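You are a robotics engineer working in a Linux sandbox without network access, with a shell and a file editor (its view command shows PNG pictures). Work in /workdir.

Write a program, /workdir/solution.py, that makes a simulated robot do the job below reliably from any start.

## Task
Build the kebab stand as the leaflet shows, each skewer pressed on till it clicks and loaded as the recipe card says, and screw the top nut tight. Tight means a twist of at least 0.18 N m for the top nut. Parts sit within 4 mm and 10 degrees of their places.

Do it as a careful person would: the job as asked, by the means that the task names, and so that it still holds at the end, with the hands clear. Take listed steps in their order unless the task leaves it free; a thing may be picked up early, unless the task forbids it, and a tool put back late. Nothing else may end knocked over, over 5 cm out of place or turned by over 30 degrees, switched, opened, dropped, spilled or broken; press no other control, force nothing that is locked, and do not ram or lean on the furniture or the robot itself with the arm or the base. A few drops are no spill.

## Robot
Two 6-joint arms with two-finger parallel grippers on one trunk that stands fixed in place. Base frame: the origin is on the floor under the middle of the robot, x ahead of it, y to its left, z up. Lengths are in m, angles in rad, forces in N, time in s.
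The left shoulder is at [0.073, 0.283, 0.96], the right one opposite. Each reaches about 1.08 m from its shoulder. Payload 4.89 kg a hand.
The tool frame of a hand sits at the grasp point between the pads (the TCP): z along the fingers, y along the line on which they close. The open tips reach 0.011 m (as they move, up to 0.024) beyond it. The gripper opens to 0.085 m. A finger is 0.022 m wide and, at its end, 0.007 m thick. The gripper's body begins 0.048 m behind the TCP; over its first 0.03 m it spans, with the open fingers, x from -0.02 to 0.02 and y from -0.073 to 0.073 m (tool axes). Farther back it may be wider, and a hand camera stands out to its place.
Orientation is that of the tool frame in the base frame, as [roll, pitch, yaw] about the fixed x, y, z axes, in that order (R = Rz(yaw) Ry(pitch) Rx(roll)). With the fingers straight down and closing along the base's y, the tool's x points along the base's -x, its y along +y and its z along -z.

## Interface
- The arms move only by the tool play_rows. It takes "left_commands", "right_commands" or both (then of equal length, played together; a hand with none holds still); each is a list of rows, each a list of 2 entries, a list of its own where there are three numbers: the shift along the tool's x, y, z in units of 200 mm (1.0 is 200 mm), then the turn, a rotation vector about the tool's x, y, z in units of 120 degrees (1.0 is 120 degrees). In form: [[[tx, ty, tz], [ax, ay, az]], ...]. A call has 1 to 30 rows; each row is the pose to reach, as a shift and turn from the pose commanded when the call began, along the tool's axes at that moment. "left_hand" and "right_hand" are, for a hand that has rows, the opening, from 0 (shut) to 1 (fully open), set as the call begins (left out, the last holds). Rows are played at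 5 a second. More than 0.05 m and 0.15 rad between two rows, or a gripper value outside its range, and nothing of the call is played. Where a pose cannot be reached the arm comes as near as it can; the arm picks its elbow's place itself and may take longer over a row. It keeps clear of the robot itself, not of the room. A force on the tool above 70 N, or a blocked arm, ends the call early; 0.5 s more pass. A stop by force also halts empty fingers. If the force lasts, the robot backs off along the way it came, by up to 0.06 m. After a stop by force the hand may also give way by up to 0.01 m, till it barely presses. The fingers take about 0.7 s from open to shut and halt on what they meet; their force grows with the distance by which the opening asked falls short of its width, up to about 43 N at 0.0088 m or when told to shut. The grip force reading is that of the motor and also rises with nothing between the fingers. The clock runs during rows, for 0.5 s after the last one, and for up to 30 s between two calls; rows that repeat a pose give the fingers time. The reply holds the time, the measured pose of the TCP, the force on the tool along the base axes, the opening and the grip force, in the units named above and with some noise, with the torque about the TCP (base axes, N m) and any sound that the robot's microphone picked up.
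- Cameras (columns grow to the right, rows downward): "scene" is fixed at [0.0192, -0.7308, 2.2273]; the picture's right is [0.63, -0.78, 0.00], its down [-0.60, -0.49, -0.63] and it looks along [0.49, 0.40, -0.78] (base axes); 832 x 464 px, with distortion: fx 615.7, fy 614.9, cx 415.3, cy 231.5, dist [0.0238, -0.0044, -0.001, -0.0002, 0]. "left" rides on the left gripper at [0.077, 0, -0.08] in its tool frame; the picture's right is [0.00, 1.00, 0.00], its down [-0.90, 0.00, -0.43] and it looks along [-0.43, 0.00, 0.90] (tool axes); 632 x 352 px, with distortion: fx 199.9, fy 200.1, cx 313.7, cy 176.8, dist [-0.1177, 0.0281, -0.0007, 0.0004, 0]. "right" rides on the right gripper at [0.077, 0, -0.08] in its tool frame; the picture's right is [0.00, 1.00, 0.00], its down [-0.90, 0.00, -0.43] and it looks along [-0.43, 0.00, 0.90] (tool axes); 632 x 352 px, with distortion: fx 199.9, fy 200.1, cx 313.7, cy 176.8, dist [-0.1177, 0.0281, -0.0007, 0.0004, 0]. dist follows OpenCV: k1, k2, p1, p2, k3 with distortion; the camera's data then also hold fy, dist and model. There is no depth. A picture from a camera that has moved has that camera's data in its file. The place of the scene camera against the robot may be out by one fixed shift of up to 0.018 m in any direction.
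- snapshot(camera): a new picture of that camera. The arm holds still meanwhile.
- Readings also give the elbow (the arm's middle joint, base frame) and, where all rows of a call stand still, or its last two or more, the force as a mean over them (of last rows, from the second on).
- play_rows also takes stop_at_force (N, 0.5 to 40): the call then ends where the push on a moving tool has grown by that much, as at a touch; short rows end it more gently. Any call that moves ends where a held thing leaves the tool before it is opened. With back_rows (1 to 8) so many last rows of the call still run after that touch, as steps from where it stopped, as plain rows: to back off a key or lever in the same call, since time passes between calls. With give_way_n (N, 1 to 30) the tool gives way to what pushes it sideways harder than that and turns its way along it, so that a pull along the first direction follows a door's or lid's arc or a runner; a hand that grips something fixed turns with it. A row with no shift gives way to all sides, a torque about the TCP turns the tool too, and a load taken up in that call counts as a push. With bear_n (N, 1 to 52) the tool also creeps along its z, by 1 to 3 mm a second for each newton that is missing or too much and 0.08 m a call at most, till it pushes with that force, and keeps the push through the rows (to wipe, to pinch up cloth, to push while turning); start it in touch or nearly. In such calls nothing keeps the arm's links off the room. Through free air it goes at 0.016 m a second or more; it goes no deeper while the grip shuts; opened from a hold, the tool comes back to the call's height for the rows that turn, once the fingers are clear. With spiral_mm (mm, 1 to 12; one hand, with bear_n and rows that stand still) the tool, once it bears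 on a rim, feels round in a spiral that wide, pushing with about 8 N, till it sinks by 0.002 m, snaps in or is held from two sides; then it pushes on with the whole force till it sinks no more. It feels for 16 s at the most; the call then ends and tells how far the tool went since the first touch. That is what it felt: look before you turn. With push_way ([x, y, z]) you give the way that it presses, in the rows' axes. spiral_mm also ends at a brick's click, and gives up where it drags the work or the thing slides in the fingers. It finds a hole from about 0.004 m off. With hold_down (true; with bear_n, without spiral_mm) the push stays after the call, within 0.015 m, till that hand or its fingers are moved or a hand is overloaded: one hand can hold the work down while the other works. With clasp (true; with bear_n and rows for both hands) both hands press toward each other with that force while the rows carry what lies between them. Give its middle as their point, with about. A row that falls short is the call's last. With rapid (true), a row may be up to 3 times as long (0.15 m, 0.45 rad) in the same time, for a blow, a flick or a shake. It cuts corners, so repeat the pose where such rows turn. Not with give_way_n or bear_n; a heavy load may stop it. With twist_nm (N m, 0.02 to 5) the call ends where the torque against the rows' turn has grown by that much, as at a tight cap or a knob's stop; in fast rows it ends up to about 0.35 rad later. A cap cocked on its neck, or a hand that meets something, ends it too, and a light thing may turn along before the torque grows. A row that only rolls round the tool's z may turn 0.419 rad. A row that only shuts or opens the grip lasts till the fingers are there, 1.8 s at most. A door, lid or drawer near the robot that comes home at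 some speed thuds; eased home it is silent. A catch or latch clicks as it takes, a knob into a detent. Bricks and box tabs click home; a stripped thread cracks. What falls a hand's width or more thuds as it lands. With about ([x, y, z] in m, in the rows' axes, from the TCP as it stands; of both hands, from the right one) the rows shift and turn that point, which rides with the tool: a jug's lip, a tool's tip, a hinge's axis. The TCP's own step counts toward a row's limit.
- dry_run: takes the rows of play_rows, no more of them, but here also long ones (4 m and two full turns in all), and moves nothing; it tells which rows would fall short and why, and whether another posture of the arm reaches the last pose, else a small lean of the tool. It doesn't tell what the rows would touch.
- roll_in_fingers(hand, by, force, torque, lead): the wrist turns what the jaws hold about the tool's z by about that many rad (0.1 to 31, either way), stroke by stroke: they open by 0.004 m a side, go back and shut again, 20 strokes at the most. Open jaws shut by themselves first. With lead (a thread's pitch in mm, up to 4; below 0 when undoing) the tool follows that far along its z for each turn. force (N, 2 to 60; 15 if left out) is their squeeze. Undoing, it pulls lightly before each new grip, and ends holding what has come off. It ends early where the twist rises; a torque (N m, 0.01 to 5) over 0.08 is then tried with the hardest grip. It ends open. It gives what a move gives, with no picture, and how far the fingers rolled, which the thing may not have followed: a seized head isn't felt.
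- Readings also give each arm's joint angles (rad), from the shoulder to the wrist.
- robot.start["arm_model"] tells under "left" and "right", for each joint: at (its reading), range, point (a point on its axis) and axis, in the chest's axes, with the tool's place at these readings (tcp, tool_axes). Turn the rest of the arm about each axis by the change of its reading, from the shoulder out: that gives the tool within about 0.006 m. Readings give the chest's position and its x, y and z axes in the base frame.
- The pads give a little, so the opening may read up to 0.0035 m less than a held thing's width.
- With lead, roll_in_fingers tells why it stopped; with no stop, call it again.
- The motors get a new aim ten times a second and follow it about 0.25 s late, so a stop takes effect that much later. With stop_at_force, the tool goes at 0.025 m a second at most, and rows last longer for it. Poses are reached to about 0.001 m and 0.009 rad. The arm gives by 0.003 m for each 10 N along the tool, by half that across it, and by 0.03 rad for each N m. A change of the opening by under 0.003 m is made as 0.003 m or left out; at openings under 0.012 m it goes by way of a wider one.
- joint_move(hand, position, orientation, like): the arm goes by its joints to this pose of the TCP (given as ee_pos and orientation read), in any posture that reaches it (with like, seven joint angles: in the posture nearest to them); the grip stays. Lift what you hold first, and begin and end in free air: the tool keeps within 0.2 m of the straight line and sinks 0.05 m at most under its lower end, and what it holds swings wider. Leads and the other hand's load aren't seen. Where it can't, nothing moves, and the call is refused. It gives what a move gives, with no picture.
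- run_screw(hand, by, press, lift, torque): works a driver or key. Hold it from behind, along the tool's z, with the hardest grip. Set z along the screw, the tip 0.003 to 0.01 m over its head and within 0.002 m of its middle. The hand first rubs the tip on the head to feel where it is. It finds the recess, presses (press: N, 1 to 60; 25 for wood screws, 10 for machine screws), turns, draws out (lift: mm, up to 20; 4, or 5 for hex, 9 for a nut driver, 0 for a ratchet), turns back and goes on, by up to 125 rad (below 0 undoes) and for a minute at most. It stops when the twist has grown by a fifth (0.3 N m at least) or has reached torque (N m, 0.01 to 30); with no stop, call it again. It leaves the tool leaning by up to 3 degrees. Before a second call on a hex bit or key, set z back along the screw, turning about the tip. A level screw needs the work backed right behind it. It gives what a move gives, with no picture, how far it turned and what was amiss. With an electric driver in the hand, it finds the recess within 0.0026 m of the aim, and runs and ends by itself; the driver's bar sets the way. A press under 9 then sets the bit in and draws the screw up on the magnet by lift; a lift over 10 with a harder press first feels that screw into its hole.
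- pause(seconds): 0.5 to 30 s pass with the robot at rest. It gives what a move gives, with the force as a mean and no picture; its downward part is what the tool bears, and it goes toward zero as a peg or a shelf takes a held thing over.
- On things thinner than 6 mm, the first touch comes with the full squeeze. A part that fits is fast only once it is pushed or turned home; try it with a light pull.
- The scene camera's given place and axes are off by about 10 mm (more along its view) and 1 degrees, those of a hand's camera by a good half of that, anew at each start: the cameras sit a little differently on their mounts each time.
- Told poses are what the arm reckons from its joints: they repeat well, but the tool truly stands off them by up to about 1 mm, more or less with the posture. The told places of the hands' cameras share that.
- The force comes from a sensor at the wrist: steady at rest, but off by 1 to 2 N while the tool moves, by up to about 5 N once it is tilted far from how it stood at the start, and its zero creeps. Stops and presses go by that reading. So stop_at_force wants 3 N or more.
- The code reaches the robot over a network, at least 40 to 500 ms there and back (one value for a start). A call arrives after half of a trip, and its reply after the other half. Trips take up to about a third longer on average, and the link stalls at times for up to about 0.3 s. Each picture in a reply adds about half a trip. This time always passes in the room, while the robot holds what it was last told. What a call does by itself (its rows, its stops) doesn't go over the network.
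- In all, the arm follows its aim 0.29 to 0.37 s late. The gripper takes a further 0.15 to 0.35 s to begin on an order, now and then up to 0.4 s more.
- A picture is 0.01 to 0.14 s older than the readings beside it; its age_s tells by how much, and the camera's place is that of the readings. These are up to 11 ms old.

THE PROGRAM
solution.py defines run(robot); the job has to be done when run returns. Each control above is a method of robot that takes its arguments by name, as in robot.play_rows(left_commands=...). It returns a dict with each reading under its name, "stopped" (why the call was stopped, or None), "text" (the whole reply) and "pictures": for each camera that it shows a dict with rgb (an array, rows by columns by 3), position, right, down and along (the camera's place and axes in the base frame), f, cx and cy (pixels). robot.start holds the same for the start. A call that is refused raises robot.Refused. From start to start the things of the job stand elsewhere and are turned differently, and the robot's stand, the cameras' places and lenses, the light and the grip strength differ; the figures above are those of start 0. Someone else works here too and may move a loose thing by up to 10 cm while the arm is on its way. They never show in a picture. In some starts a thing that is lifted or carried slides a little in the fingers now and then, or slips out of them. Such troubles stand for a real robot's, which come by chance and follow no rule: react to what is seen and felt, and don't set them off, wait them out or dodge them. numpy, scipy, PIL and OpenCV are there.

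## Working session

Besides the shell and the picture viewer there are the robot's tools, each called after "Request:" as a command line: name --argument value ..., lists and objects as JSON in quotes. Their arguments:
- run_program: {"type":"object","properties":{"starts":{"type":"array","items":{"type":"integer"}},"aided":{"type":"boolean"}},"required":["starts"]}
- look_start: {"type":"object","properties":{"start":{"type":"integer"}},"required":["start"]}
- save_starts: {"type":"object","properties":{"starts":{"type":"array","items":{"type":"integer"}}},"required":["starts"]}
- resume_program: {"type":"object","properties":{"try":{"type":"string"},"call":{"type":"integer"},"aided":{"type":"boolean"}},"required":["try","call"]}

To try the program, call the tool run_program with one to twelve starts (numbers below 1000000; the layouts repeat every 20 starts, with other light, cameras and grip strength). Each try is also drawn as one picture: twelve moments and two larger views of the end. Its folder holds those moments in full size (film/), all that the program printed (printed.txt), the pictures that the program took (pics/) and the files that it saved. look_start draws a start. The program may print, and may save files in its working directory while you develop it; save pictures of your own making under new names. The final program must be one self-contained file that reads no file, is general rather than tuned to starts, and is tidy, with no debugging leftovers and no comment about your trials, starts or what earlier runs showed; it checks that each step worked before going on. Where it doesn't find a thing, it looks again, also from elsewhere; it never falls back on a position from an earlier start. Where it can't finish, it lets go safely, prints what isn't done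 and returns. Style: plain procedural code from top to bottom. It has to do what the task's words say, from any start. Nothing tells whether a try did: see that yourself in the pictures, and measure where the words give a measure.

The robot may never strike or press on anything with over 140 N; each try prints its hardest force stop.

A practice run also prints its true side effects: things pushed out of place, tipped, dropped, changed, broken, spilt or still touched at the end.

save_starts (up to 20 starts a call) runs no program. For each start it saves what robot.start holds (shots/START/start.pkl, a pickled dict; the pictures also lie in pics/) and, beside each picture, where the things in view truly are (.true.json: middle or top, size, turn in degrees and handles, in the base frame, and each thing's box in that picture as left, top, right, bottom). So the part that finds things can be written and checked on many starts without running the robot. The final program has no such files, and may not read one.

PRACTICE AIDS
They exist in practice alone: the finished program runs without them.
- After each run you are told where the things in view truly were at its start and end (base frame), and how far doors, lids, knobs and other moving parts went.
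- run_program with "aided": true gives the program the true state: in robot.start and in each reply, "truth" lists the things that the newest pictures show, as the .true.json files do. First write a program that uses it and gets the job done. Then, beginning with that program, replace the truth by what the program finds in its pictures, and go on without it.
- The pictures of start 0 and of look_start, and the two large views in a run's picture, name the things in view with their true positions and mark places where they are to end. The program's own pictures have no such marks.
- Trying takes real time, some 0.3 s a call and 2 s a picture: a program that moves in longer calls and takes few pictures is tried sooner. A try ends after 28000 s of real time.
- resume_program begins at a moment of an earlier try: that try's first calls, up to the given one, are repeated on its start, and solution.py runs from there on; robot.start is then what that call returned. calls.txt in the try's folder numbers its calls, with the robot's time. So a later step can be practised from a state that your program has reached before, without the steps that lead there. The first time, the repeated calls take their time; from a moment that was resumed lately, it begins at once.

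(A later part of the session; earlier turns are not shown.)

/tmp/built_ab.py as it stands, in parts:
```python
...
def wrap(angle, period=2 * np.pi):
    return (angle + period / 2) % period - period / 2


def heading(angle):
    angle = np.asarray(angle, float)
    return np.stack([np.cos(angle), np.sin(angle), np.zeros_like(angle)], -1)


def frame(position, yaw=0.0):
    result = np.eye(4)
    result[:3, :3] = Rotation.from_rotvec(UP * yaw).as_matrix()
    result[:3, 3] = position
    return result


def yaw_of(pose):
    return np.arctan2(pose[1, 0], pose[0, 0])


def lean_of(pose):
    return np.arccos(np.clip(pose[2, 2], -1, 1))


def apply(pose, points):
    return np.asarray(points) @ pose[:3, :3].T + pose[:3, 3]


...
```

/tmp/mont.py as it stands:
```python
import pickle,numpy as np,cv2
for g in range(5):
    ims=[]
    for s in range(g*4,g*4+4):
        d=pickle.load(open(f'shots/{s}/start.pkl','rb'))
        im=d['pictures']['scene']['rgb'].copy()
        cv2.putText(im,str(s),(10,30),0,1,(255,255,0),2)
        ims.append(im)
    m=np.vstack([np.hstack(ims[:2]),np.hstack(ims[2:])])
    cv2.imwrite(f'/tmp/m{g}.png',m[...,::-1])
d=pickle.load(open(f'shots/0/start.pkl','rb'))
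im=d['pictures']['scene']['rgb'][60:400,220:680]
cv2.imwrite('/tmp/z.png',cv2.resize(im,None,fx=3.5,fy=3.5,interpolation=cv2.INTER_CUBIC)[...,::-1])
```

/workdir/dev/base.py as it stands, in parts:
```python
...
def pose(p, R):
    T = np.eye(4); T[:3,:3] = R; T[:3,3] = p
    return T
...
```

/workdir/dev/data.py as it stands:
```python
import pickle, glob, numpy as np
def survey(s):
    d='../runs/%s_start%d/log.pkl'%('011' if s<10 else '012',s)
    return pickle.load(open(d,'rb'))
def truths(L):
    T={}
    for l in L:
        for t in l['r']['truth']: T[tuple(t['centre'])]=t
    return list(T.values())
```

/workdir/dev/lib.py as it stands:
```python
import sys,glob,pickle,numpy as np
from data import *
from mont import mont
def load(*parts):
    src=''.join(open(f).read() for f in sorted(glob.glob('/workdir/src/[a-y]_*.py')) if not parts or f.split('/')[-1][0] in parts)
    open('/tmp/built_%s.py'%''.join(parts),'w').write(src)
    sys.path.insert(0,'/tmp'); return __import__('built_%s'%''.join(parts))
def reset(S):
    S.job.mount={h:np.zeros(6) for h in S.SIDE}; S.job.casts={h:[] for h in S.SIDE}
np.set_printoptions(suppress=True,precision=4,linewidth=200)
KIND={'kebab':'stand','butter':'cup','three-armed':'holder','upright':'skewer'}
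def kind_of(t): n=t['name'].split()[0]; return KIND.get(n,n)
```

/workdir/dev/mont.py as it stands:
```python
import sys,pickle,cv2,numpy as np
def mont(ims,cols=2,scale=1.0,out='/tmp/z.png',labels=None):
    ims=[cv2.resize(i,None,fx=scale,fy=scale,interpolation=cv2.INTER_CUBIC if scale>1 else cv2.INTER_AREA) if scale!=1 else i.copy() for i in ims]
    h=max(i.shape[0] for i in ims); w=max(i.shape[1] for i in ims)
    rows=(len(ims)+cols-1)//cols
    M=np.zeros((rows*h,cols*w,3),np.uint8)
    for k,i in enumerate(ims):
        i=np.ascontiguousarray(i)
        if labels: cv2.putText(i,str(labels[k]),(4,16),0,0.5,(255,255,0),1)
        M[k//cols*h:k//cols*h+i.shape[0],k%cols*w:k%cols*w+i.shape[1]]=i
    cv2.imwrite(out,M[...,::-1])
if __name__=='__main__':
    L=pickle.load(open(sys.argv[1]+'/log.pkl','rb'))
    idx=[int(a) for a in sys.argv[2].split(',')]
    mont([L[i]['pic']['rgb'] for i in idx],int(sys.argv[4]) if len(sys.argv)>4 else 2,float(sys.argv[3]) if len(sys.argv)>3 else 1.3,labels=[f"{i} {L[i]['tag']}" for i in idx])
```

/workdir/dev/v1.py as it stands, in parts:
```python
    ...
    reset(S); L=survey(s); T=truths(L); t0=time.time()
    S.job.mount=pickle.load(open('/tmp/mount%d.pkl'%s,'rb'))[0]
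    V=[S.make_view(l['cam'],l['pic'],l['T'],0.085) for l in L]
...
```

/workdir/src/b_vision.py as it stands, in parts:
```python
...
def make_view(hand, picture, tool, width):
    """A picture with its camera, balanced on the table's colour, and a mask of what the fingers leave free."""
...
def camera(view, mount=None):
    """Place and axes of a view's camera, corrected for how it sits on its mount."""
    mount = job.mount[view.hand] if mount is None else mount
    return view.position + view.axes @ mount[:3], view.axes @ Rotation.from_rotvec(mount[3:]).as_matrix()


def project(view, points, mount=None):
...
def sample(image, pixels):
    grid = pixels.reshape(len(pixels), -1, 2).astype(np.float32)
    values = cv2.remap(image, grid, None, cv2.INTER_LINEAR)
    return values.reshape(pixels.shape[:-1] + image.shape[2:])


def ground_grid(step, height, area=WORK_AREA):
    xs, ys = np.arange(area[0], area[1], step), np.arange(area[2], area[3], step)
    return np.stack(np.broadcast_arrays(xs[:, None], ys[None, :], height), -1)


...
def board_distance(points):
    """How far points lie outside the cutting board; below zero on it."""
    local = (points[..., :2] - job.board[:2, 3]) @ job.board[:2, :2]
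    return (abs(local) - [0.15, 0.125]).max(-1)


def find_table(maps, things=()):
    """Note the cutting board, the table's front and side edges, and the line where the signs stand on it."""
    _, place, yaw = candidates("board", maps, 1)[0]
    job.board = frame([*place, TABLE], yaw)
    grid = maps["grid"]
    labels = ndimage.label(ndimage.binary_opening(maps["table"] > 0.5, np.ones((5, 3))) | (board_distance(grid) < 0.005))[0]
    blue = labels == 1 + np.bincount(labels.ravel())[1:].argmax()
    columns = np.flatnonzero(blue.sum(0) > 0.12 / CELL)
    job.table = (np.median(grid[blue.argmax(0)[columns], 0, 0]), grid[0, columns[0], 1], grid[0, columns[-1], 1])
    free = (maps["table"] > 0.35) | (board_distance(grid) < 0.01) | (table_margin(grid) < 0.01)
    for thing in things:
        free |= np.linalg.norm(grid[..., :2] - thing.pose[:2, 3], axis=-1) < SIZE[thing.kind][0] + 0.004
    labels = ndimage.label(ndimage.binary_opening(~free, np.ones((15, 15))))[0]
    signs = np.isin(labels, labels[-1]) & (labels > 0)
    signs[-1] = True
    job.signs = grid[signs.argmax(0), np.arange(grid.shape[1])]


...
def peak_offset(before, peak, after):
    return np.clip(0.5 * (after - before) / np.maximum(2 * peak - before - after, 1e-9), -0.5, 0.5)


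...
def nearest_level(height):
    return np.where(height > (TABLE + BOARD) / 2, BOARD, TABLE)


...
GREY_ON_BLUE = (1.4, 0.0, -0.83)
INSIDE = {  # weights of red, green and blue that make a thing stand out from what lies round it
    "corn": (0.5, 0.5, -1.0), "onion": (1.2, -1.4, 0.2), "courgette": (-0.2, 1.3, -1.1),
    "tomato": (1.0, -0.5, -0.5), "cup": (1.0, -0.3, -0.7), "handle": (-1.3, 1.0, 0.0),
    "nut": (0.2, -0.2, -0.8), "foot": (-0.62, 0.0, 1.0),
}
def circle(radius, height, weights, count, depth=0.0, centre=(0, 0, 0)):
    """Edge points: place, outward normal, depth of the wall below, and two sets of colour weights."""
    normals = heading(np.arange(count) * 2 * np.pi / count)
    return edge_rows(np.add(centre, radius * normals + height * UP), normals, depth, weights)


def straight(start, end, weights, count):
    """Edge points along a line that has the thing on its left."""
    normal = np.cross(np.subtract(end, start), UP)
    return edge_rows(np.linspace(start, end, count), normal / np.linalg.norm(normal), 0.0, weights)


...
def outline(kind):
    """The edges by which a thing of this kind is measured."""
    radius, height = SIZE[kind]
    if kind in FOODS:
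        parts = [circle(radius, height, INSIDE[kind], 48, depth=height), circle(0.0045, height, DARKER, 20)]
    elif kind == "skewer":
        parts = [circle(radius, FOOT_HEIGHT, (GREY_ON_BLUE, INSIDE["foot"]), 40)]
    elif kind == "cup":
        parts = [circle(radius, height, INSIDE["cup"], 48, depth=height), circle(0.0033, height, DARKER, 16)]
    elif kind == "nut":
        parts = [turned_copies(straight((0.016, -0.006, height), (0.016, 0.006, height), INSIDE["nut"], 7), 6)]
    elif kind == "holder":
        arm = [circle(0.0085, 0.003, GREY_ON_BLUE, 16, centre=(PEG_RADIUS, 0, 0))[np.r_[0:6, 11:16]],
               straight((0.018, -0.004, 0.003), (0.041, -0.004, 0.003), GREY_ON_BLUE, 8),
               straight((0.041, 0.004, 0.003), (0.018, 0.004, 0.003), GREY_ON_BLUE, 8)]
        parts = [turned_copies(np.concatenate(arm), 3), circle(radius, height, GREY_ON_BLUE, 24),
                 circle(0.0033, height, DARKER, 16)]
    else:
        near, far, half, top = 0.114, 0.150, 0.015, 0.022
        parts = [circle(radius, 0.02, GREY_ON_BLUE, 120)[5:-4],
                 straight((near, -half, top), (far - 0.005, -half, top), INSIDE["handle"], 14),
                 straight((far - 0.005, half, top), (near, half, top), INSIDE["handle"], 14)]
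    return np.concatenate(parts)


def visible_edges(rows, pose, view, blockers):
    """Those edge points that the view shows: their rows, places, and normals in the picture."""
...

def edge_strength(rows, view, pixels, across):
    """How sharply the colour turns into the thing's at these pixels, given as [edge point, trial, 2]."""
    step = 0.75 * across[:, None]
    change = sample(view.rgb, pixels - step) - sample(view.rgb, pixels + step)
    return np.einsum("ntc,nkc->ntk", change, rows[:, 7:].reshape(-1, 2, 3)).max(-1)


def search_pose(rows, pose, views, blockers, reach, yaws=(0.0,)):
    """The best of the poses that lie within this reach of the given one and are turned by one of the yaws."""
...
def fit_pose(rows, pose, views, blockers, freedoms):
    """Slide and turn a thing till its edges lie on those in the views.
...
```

View /tmp/z.png

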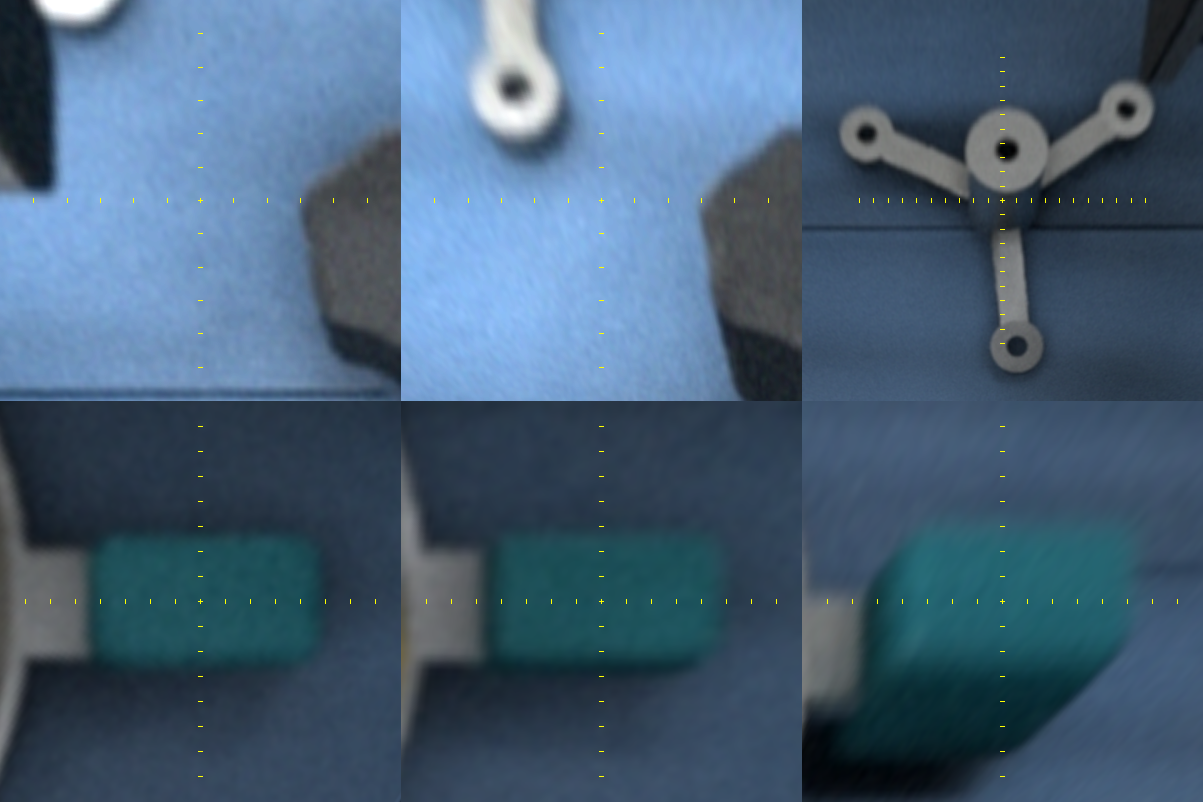

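```bash
cd /workdir/src; python - <<'EOF'
s=open('b_vision.py').read()
a=s.index('        near, far, half, top = 0.114'); b=s.index('    return np.concatenate(parts)')
s=s[:a]+'''        near, far, half, top = 0.109, 0.144, 0.0125, 0.024
        parts = [circle(radius, 0.02, GREY_ON_BLUE, 120)[4:-3],
                 straight((near, -half, top), (far, -half, top), INSIDE["handle"], 16, depth=0.011),
                 straight((far, half, top), (near, half, top), INSIDE["handle"], 16, depth=0.011)]
'''+s[b:]
s=s.replace('def straight(start, end, weights, count):','def straight(start, end, weights, count, depth=0.0):').replace('normal / np.linalg.norm(normal), 0.0, weights)','normal / np.linalg.norm(normal), depth, weights)')
s=s.replace('''INSIDE["nut"], 7), 6)]''','''INSIDE["nut"], 7, 0.012), 6)]''')
s=s.replace('''    labels = ndimage.label(ndimage.binary_opening(maps["table"] > 0.5, np.ones((5, 3))) | (board_distance(grid) < 0.005))[0]
''','''    blue = ndimage.binary_opening(maps["table"] > 0.5, np.ones((5, 3))) | (board_distance(grid) < 0.005)
    labels = ndimage.label(blue)[0]
''')
open('b_vision.py','w').write(s)
EOF
cd ../dev; cat > shp.py <<'EOF'
from lib import *
import collections
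def shape_stats(S,rows,pose,views,blockers,acc,tag):
    """collect edge misses with slopes for outward / upward / depth changes, grouped by part"""
    offsets=np.linspace(-3,3,13)
    for view in views:
        shown,points,across=S.visible_edges(rows,pose,view,blockers)
        if not len(shown): continue
        px=S.project(view,points)
        st=S.edge_strength(shown,view,px[:,None]+offsets[:,None]*across[:,None],across)
        pk=1+(st*np.exp(-(offsets/2.5)**2/2))[:,1:-1].argmax(1); ar=[st[np.arange(len(pk)),pk+k] for k in(-1,0,1)]
        miss=offsets[pk]+0.5*S.peak_offset(*ar)
        n=shown[:,3:6]@pose[:3,:3].T
        so=np.sum((S.project(view,points+1e-5*n)-px)*across,1)/1e-5; su=np.sum((S.project(view,points+1e-5*S.UP)-px)*across,1)/1e-5
        low=(points[:,2]<S.apply(pose,shown[:,:3])[:,2]-1e-4)
        for i in range(len(shown)):
            if ar[1][i]>0.025: acc[(tag,round(shown[i,2],4),round(shown[i,7],2),round(float(np.hypot(*shown[i,:2])),3) if tag in('holder',) and np.hypot(*shown[i,:2])<0.013 else bool(np.hypot(*shown[i,:2])>0.043) if tag=='holder' else 0,bool(low[i]))].append((miss[i],so[i],su[i],ar[1][i]))
def report(acc):
    from scipy.optimize import least_squares
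    for k in sorted(acc,key=str):
        a=np.array(acc[k])
        if len(a)<30: continue
        r=least_squares(lambda x:a[:,1:3]@x/1000-a[:,0],[0,0],loss='cauchy',f_scale=0.4)
        print(k,len(a),'out mm %.2f up mm %.2f'%tuple(r.x),'med px %.2f'%np.median(abs(r.fun)),'strength',np.percentile(a[:,3],[10,50]).round(2))
EOF
cat > v2.py <<'EOF'
from shp import *
import cv2
S=load('a','b'); acc=collections.defaultdict(list); E=collections.defaultdict(list); ims=[]
NOB=np.array([[0,0,0,0.001]]); I=np.eye(6)
for s in range(20):
    reset(S); L=survey(s); T=truths(L)
    S.job.mount,things,*_=pickle.load(open('/tmp/mount%d.pkl'%s,'rb'))
    V=[S.make_view(l['cam'],l['pic'],l['T'],0.085) for l in L]
    rack=[t for t in things if t.kind=='rack'][0]
    for k in (-1,0,1): things.append(S.SimpleNamespace(kind='skewer',pose=rack.pose@S.frame([0.05*k,0,0.005])))
    for t in things:
        if t.kind=='rack': continue
        rows=S.outline(t.kind)
        for h in S.SIDE:
            vs=[v for v in V if v.hand==h and (S.camera(v)[0]-t.pose[:3,3])[2]/np.linalg.norm(S.camera(v)[0]-t.pose[:3,3])>0.78 and len(S.visible_edges(rows,t.pose,v,NOB)[0])>0.6*len(rows)]
            if len(vs)<(3 if t.kind in S.FOODS else 1): continue
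            yaws={'nut':np.radians(np.arange(0,60,6)),'holder':np.radians([-3,0,3]),'stand':np.radians([-4,-2,0,2,4])}.get(t.kind,(0,))
            p=S.search_pose(rows,t.pose,vs,NOB,0.008,yaws)
            fr=I[:5] if t.kind in S.FOODS else I[[0,1,5]] if t.kind in('nut','holder','stand') else I[:2]
            p,q,n=S.fit_pose(rows,p,vs,NOB,fr)
            tr=[u for u in T if kind_of(u)==t.kind]; e=[np.nan]*4; flat=True
            if tr:
                u=min(tr,key=lambda u:np.hypot(*(u['centre'][:2]-p[:2,3]))); c=np.array(u['centre']); a=np.radians(u['yaw']); ey=0
                if t.kind=='stand': c-=0.0295*S.heading(a); ey=S.wrap(S.yaw_of(p)-a)
                if t.kind=='holder': c-=0.013*S.heading(a+np.pi/2); ey=S.wrap(S.yaw_of(p)-a-np.pi/2,2*np.pi/3)
                mid=S.apply(p,[0,0,S.SIZE[t.kind][1]/2]); flat=u['tilt']<1
                if t.kind in S.FOODS: ey=S.lean_of(p)-np.radians(u['tilt'])
                if np.hypot(*(mid-c)[:2])<0.02: e=[*(mid-c)*1000,np.degrees(ey)]
            E[t.kind+('' if flat else ' lean')].append([*e,q])
            if flat and q>0.6:
                if t.kind in S.FOODS: p=S.fit_pose(rows,S.frame([*p[:2,3],S.nearest_level(p[2,3])]),vs,NOB,I[:2])[0]
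                shape_stats(S,rows,p,vs,NOB,acc,t.kind)
            if t.kind=='nut' and h=='right':
                v=min(vs,key=lambda v:np.linalg.norm(S.camera(v)[0]-p[:3,3])); g=S.ground_grid(0.0003,0.028,(-0.024,0.024,-0.024,0.024))
                ims.append((S.sample(v.rgb,S.project(v,S.apply(p,g)))*450).clip(0,255).astype(np.uint8))
for k,e in sorted(E.items()):
    e=np.array(e); print(k,len(e),'mean',np.nanmean(e,0).round(2),'sd',np.nanstd(e,0).round(2),'max',np.nanmax(abs(e),0).round(1)[:4],'minq %.2f'%e[:,4].min())
report(acc); mont(ims,10,1.0)
EOF
python v2.py 2>&1 | grep -v Warn | tail -60
```

```text
  e=np.array(e); print(k,len(e),'mean',np.nanmean(e,0).round(2),'sd',np.nanstd(e,0).round(2),'max',np.nanmax(abs(e),0).round(1)[:4],'minq %.2f'%e[:,4].min())
  var = nanvar(a, axis=axis, dtype=dtype, out=out, ddof=ddof,
  e=np.array(e); print(k,len(e),'mean',np.nanmean(e,0).round(2),'sd',np.nanstd(e,0).round(2),'max',np.nanmax(abs(e),0).round(1)[:4],'minq %.2f'%e[:,4].min())
corn 58 mean [-0.04  0.37 -4.24  7.36  0.8 ] sd [1.22 1.64 1.18 2.94 0.04] max [ 3.1  5.2  6.3 12.2] minq 0.71
corn lean 13 mean [-0.43  0.39 -3.79 -9.41  0.75] sd [1.38 1.25 1.17 4.81 0.08] max [ 2.8  4.2  5.5 16.3] minq 0.60
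courgette 57 mean [ 0.91  0.07 -1.15  6.81  0.83] sd [1.08 1.05 1.1  4.24 0.06] max [ 2.9  3.2  3.1 16.9] minq 0.69
courgette lean 11 mean [ 0.04  0.01 -2.02 -6.1   0.81] sd [1.   0.73 1.02 4.61 0.04] max [ 2.7  1.2  3.7 13.6] minq 0.73
cup 19 mean [-0.05  0.1   0.    0.    0.71] sd [0.68 0.65 0.   0.   0.04] max [1.4 1.3 0.  0. ] minq 0.61
holder 20 mean [ 0.18 -0.34  0.    0.02  0.98] sd [0.52 0.59 0.   0.36 0.01] max [1.2 1.4 0.  0.7] minq 0.95
nut 16 mean [nan nan nan nan  1.] sd [ nan  nan  nan  nan 0.01] max [nan nan nan nan] minq 0.98
onion 69 mean [ 0.75  0.14 -2.6   4.14  0.83] sd [1.18 1.09 1.46 2.34 0.07] max [ 4.5  3.7  6.7 11.8] minq 0.69
onion lean 6 mean [ 0.25 -0.73 -2.95 -5.35  0.85] sd [1.43 0.73 1.05 4.92 0.07] max [ 2.6  1.8  4.4 11.9] minq 0.71
skewer 67 mean [ 0.15  0.11 -0.    0.    0.96] sd [0.56 0.55 0.   0.   0.03] max [1.9 1.3 0.  0. ] minq 0.84
stand 37 mean [-0.2   0.66  0.   -0.15  0.97] sd [0.72 0.6  0.   0.23 0.02] max [1.7 2.3 0.  0.6] minq 0.91
tomato 59 mean [ 2.35  0.35 -7.78  8.94  0.58] sd [2.73 2.   2.91 3.26 0.07] max [10.2  5.3 13.2 15.8] minq 0.42
tomato lean 3 mean [  0.94  -1.04  -6.42 -15.64   0.5 ] sd [5.97 0.75 2.3  4.23 0.01] max [ 9.4  1.9  9.5 20.9] minq 0.49
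('corn', np.float64(0.026), np.float64(-0.4), 0, False) 6275 out mm -1.38 up mm -0.30 med px 0.65 strength [0.24 0.36]
('corn', np.float64(0.026), np.float64(0.5), 0, False) 8538 out mm -1.04 up mm -0.58 med px 0.57 strength [0.13 0.18]
('corn', np.float64(0.026), np.float64(0.5), 0, True) 6259 out mm -1.10 up mm 2.55 med px 0.48 strength [0.07 0.11]
('courgette', np.float64(0.019), np.float64(-0.2), 0, False) 7315 out mm -0.30 up mm -0.47 med px 0.17 strength [0.1  0.13]
('courgette', np.float64(0.019), np.float64(-0.2), 0, True) 5816 out mm -2.27 up mm -1.74 med px 0.49 strength [0.03 0.07]
('courgette', np.float64(0.019), np.float64(-0.4), 0, False) 5683 out mm -1.19 up mm -1.21 med px 0.19 strength [0.24 0.34]
('cup', np.float64(0.022), np.float64(-0.4), 0, False) 544 out mm -0.36 up mm 0.23 med px 0.15 strength [0.12 0.19]
('cup', np.float64(0.022), np.float64(1.0), 0, False) 888 out mm 0.19 up mm -1.54 med px 0.16 strength [0.12 0.16]
('cup', np.float64(0.022), np.float64(1.0), 0, True) 715 out mm -3.15 up mm 2.39 med px 0.41 strength [0.05 0.1 ]
('holder', np.float64(0.003), np.float64(1.4), False, False) 1644 out mm 1.13 up mm 0.36 med px 0.14 strength [0.09 0.17]
('holder', np.float64(0.003), np.float64(1.4), True, False) 1103 out mm 0.65 up mm 1.08 med px 0.11 strength [0.09 0.17]
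('holder', np.float64(0.018), np.float64(-0.4), 0.003, False) 560 out mm -0.42 up mm -0.14 med px 0.10 strength [0.18 0.31]
('holder', np.float64(0.018), np.float64(1.4), 0.012, False) 809 out mm 0.22 up mm -0.20 med px 0.12 strength [0.06 0.15]
('nut', np.float64(0.028), np.float64(0.2), 0, False) 679 out mm -0.65 up mm -0.37 med px 0.15 strength [0.07 0.11]
('nut', np.float64(0.028), np.float64(0.2), 0, True) 616 out mm -0.63 up mm 0.41 med px 0.18 strength [0.06 0.08]
('onion', np.float64(0.017), np.float64(-0.4), 0, False) 7456 out mm -0.80 up mm -0.09 med px 0.29 strength [0.21 0.32]
('onion', np.float64(0.017), np.float64(1.2), 0, False) 9858 out mm -0.93 up mm -0.32 med px 0.28 strength [0.06 0.08]
('onion', np.float64(0.017), np.float64(1.2), 0, True) 7609 out mm -1.13 up mm 3.41 med px 0.36 strength [0.04 0.06]
('skewer', np.float64(0.018), np.float64(1.4), 0, False) 6780 out mm 0.16 up mm -0.22 med px 0.13 strength [0.07 0.14]
('stand', np.float64(0.02), np.float64(1.4), 0, False) 14493 out mm 0.11 up mm -0.87 med px 0.20 strength [0.1  0.19]
('stand', np.float64(0.024), np.float64(-1.3), 0, False) 2014 out mm 0.16 up mm -1.39 med px 0.18 strength [0.07 0.09]
('stand', np.float64(0.024), np.float64(-1.3), 0, True) 1875 out mm -0.28 up mm -0.15 med px 0.25 strength [0.05 0.07]
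('tomato', np.float64(0.022), np.float64(-0.4), 0, False) 2148 out mm -1.47 up mm -3.40 med px 0.78 strength [0.11 0.22]
('tomato', np.float64(0.022), np.float64(1.0), 0, False) 2804 out mm -1.61 up mm -4.16 med px 0.60 strength [0.14 0.21]
('tomato', np.float64(0.022), np.float64(1.0), 0, True) 2325 out mm -0.57 up mm 5.22 med px 0.71 strength [0.09 0.13]
```

View /tmp/z.png

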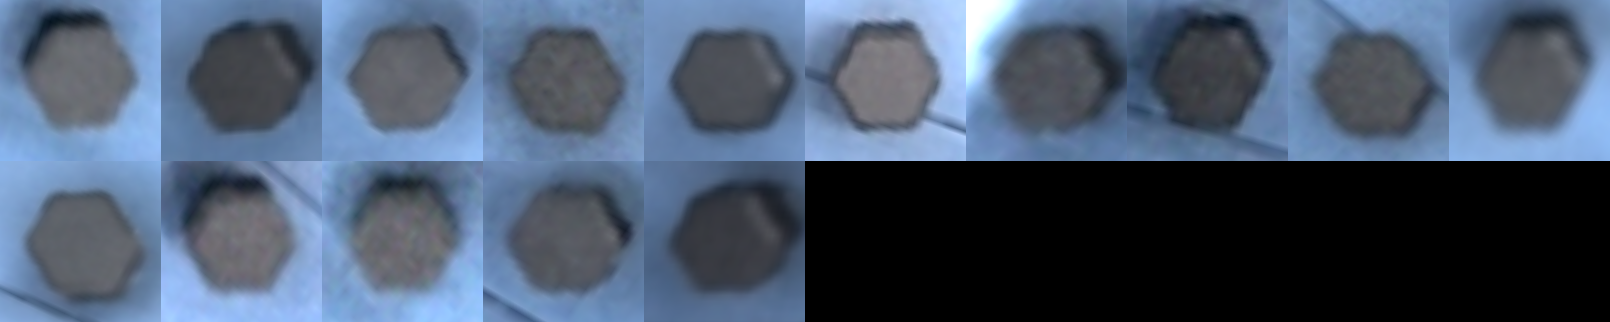

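```bash
cd /workdir; ls; ls dev src runs; cat src/a_head.py
```

```text
dev
pics
runs
shots
solution.py
src
start0
dev:
base.py
c1.py
c2.py
c3.py
c4.py
cam.py
d1.py
d2.py
d3.py
d4.py
d5.py
d6.py
data.py
e1.py
e2.py
e3.py
e4.py
e5.py
e6.py
e7.py
e8.py
helpers.py
lib.py
mont.py
n1.py
shp.py
v1.py
v2.py

runs:
002_start1
003_start10
004_start10
005_start10
006_start10
007_start10
008_start10
009_start10
010_start10
011_start0
011_start1
011_start2
011_start3
011_start4
011_start5
011_start6
011_start7
011_start8
011_start9
012_start10
012_start11
012_start12
012_start13
012_start14
012_start15
012_start16
012_start17
012_start18
012_start19

src:
a_head.py
b_vision.py
"""Build the kebab stand: skewers, four layers of food, holder, butter cup and top nut.

Only the hand cameras are used. A hand's pose is [x, y, z, yaw, tilt]: the tool points straight down at
tilt 0, and leans about its closing axis otherwise. A thing's pose is the 4x4 frame of the middle of its
underside. Lengths are in m, angles in rad.
"""
import heapq
import itertools
from types import SimpleNamespace

import cv2
import numpy as np
from scipy import ndimage
from scipy.optimize import least_squares, linear_sum_assignment
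from scipy.spatial.transform import Rotation

# ---------------------------------------------------------------- the workplace and the parts

SIDE = {"right": -1, "left": 1}
TABLE, BOARD = 0.740, 0.748                 # heights of the table top and the cutting board
RACK_FLOOR = 0.745                          # where a skewer's foot stands in the rack
TABLE_COLOUR = np.array([0.298, 0.386, 0.5])
WORK_AREA = (0.50, 1.24, -0.80, 0.70)       # x from, x to, y from, y to
SIGN_LEAN, SIGN_HEIGHT = 0.5, 0.27          # leaflet and recipe card: set-back per height, and height

FOODS = ("corn", "onion", "courgette", "tomato")
SIZE = {  # radius, height
    "corn": (0.024, 0.026), "onion": (0.0225, 0.017), "courgette": (0.0205, 0.019), "tomato": (0.020, 0.022),
    "skewer": (0.011, 0.132), "holder": (0.012, 0.018), "cup": (0.027, 0.022), "nut": (0.017, 0.028),
    "stand": (0.091, 0.172), "rack": (0.075, 0.015),
}
HOLE_SHADE = 0.0006                         # how far under a piece's top its hole looks darkest
PEG_RADIUS = 0.052
PEG_ANGLES = np.radians([210, 90, -30])     # LEFT, BACK and RIGHT on the card, counted from the handle
PEG_SEAT, FOOT_HEIGHT = 0.750, 0.018
COLLAR_TOP, POST_TOP = 0.860, 0.912
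THREAD_PITCH = 0.001

UP = np.array([0.0, 0.0, 1.0])
job = SimpleNamespace()


class Trouble(Exception):
    """A step did not work out; it may be tried again."""


# ---------------------------------------------------------------- geometry

def wrap(angle, period=2 * np.pi):
    return (angle + period / 2) % period - period / 2


def heading(angle):
    angle = np.asarray(angle, float)
    return np.stack([np.cos(angle), np.sin(angle), np.zeros_like(angle)], -1)


def frame(position, yaw=0.0):
    result = np.eye(4)
    result[:3, :3] = Rotation.from_rotvec(UP * yaw).as_matrix()
    result[:3, 3] = position
    return result


def yaw_of(pose):
    return np.arctan2(pose[1, 0], pose[0, 0])


def lean_of(pose):
    return np.arccos(np.clip(pose[2, 2], -1, 1))


def apply(pose, points):
    return np.asarray(points) @ pose[:3, :3].T + pose[:3, 3]


def tool_frames(poses):
    """4x4 frames of the tool for one or many hand poses."""
    poses = np.asarray(poses, float)
    ahead, tilt = heading(poses[..., 3]), poses[..., 4, None]
    result = np.zeros(poses.shape[:-1] + (4, 4))
    result[..., :3, 0] = -np.cos(tilt) * ahead - np.sin(tilt) * UP
    result[..., :3, 1] = heading(poses[..., 3] + np.pi / 2)
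    result[..., :3, 2] = np.sin(tilt) * ahead - np.cos(tilt) * UP
    result[..., :3, 3] = poses[..., :3]
    result[..., 3, 3] = 1
    return result


def finger_reach(width):
    return 0.024 - 0.013 * ((width - 0.012) / 0.073) ** 2


def gripper_boxes(width):
    """Low and high corners of boxes round the half of the hand on the tool's +y side."""
    tip, pad = finger_reach(width), width / 2
    boxes = np.array([
        [-0.011, pad, tip - 0.012, 0.011, pad + 0.009, tip],
        [-0.011, pad, -0.020, 0.011, pad + 0.014, tip - 0.012],
        [-0.020, max(pad - 0.012, 0.006), -0.048, 0.020, pad + 0.032, -0.017],
        [-0.020, -0.01, -0.100, 0.020, 0.073, -0.048],
        [-0.038, -0.01, -0.140, 0.038, 0.040, -0.080],
        [-0.056, -0.01, -0.122, -0.030, 0.018, -0.078],
        [0.057, -0.01, -0.120, 0.099, 0.018, -0.078],
        [0.030, -0.01, -0.130, 0.072, 0.018, -0.098]])
    return boxes[:, :3], boxes[:, 3:]
```

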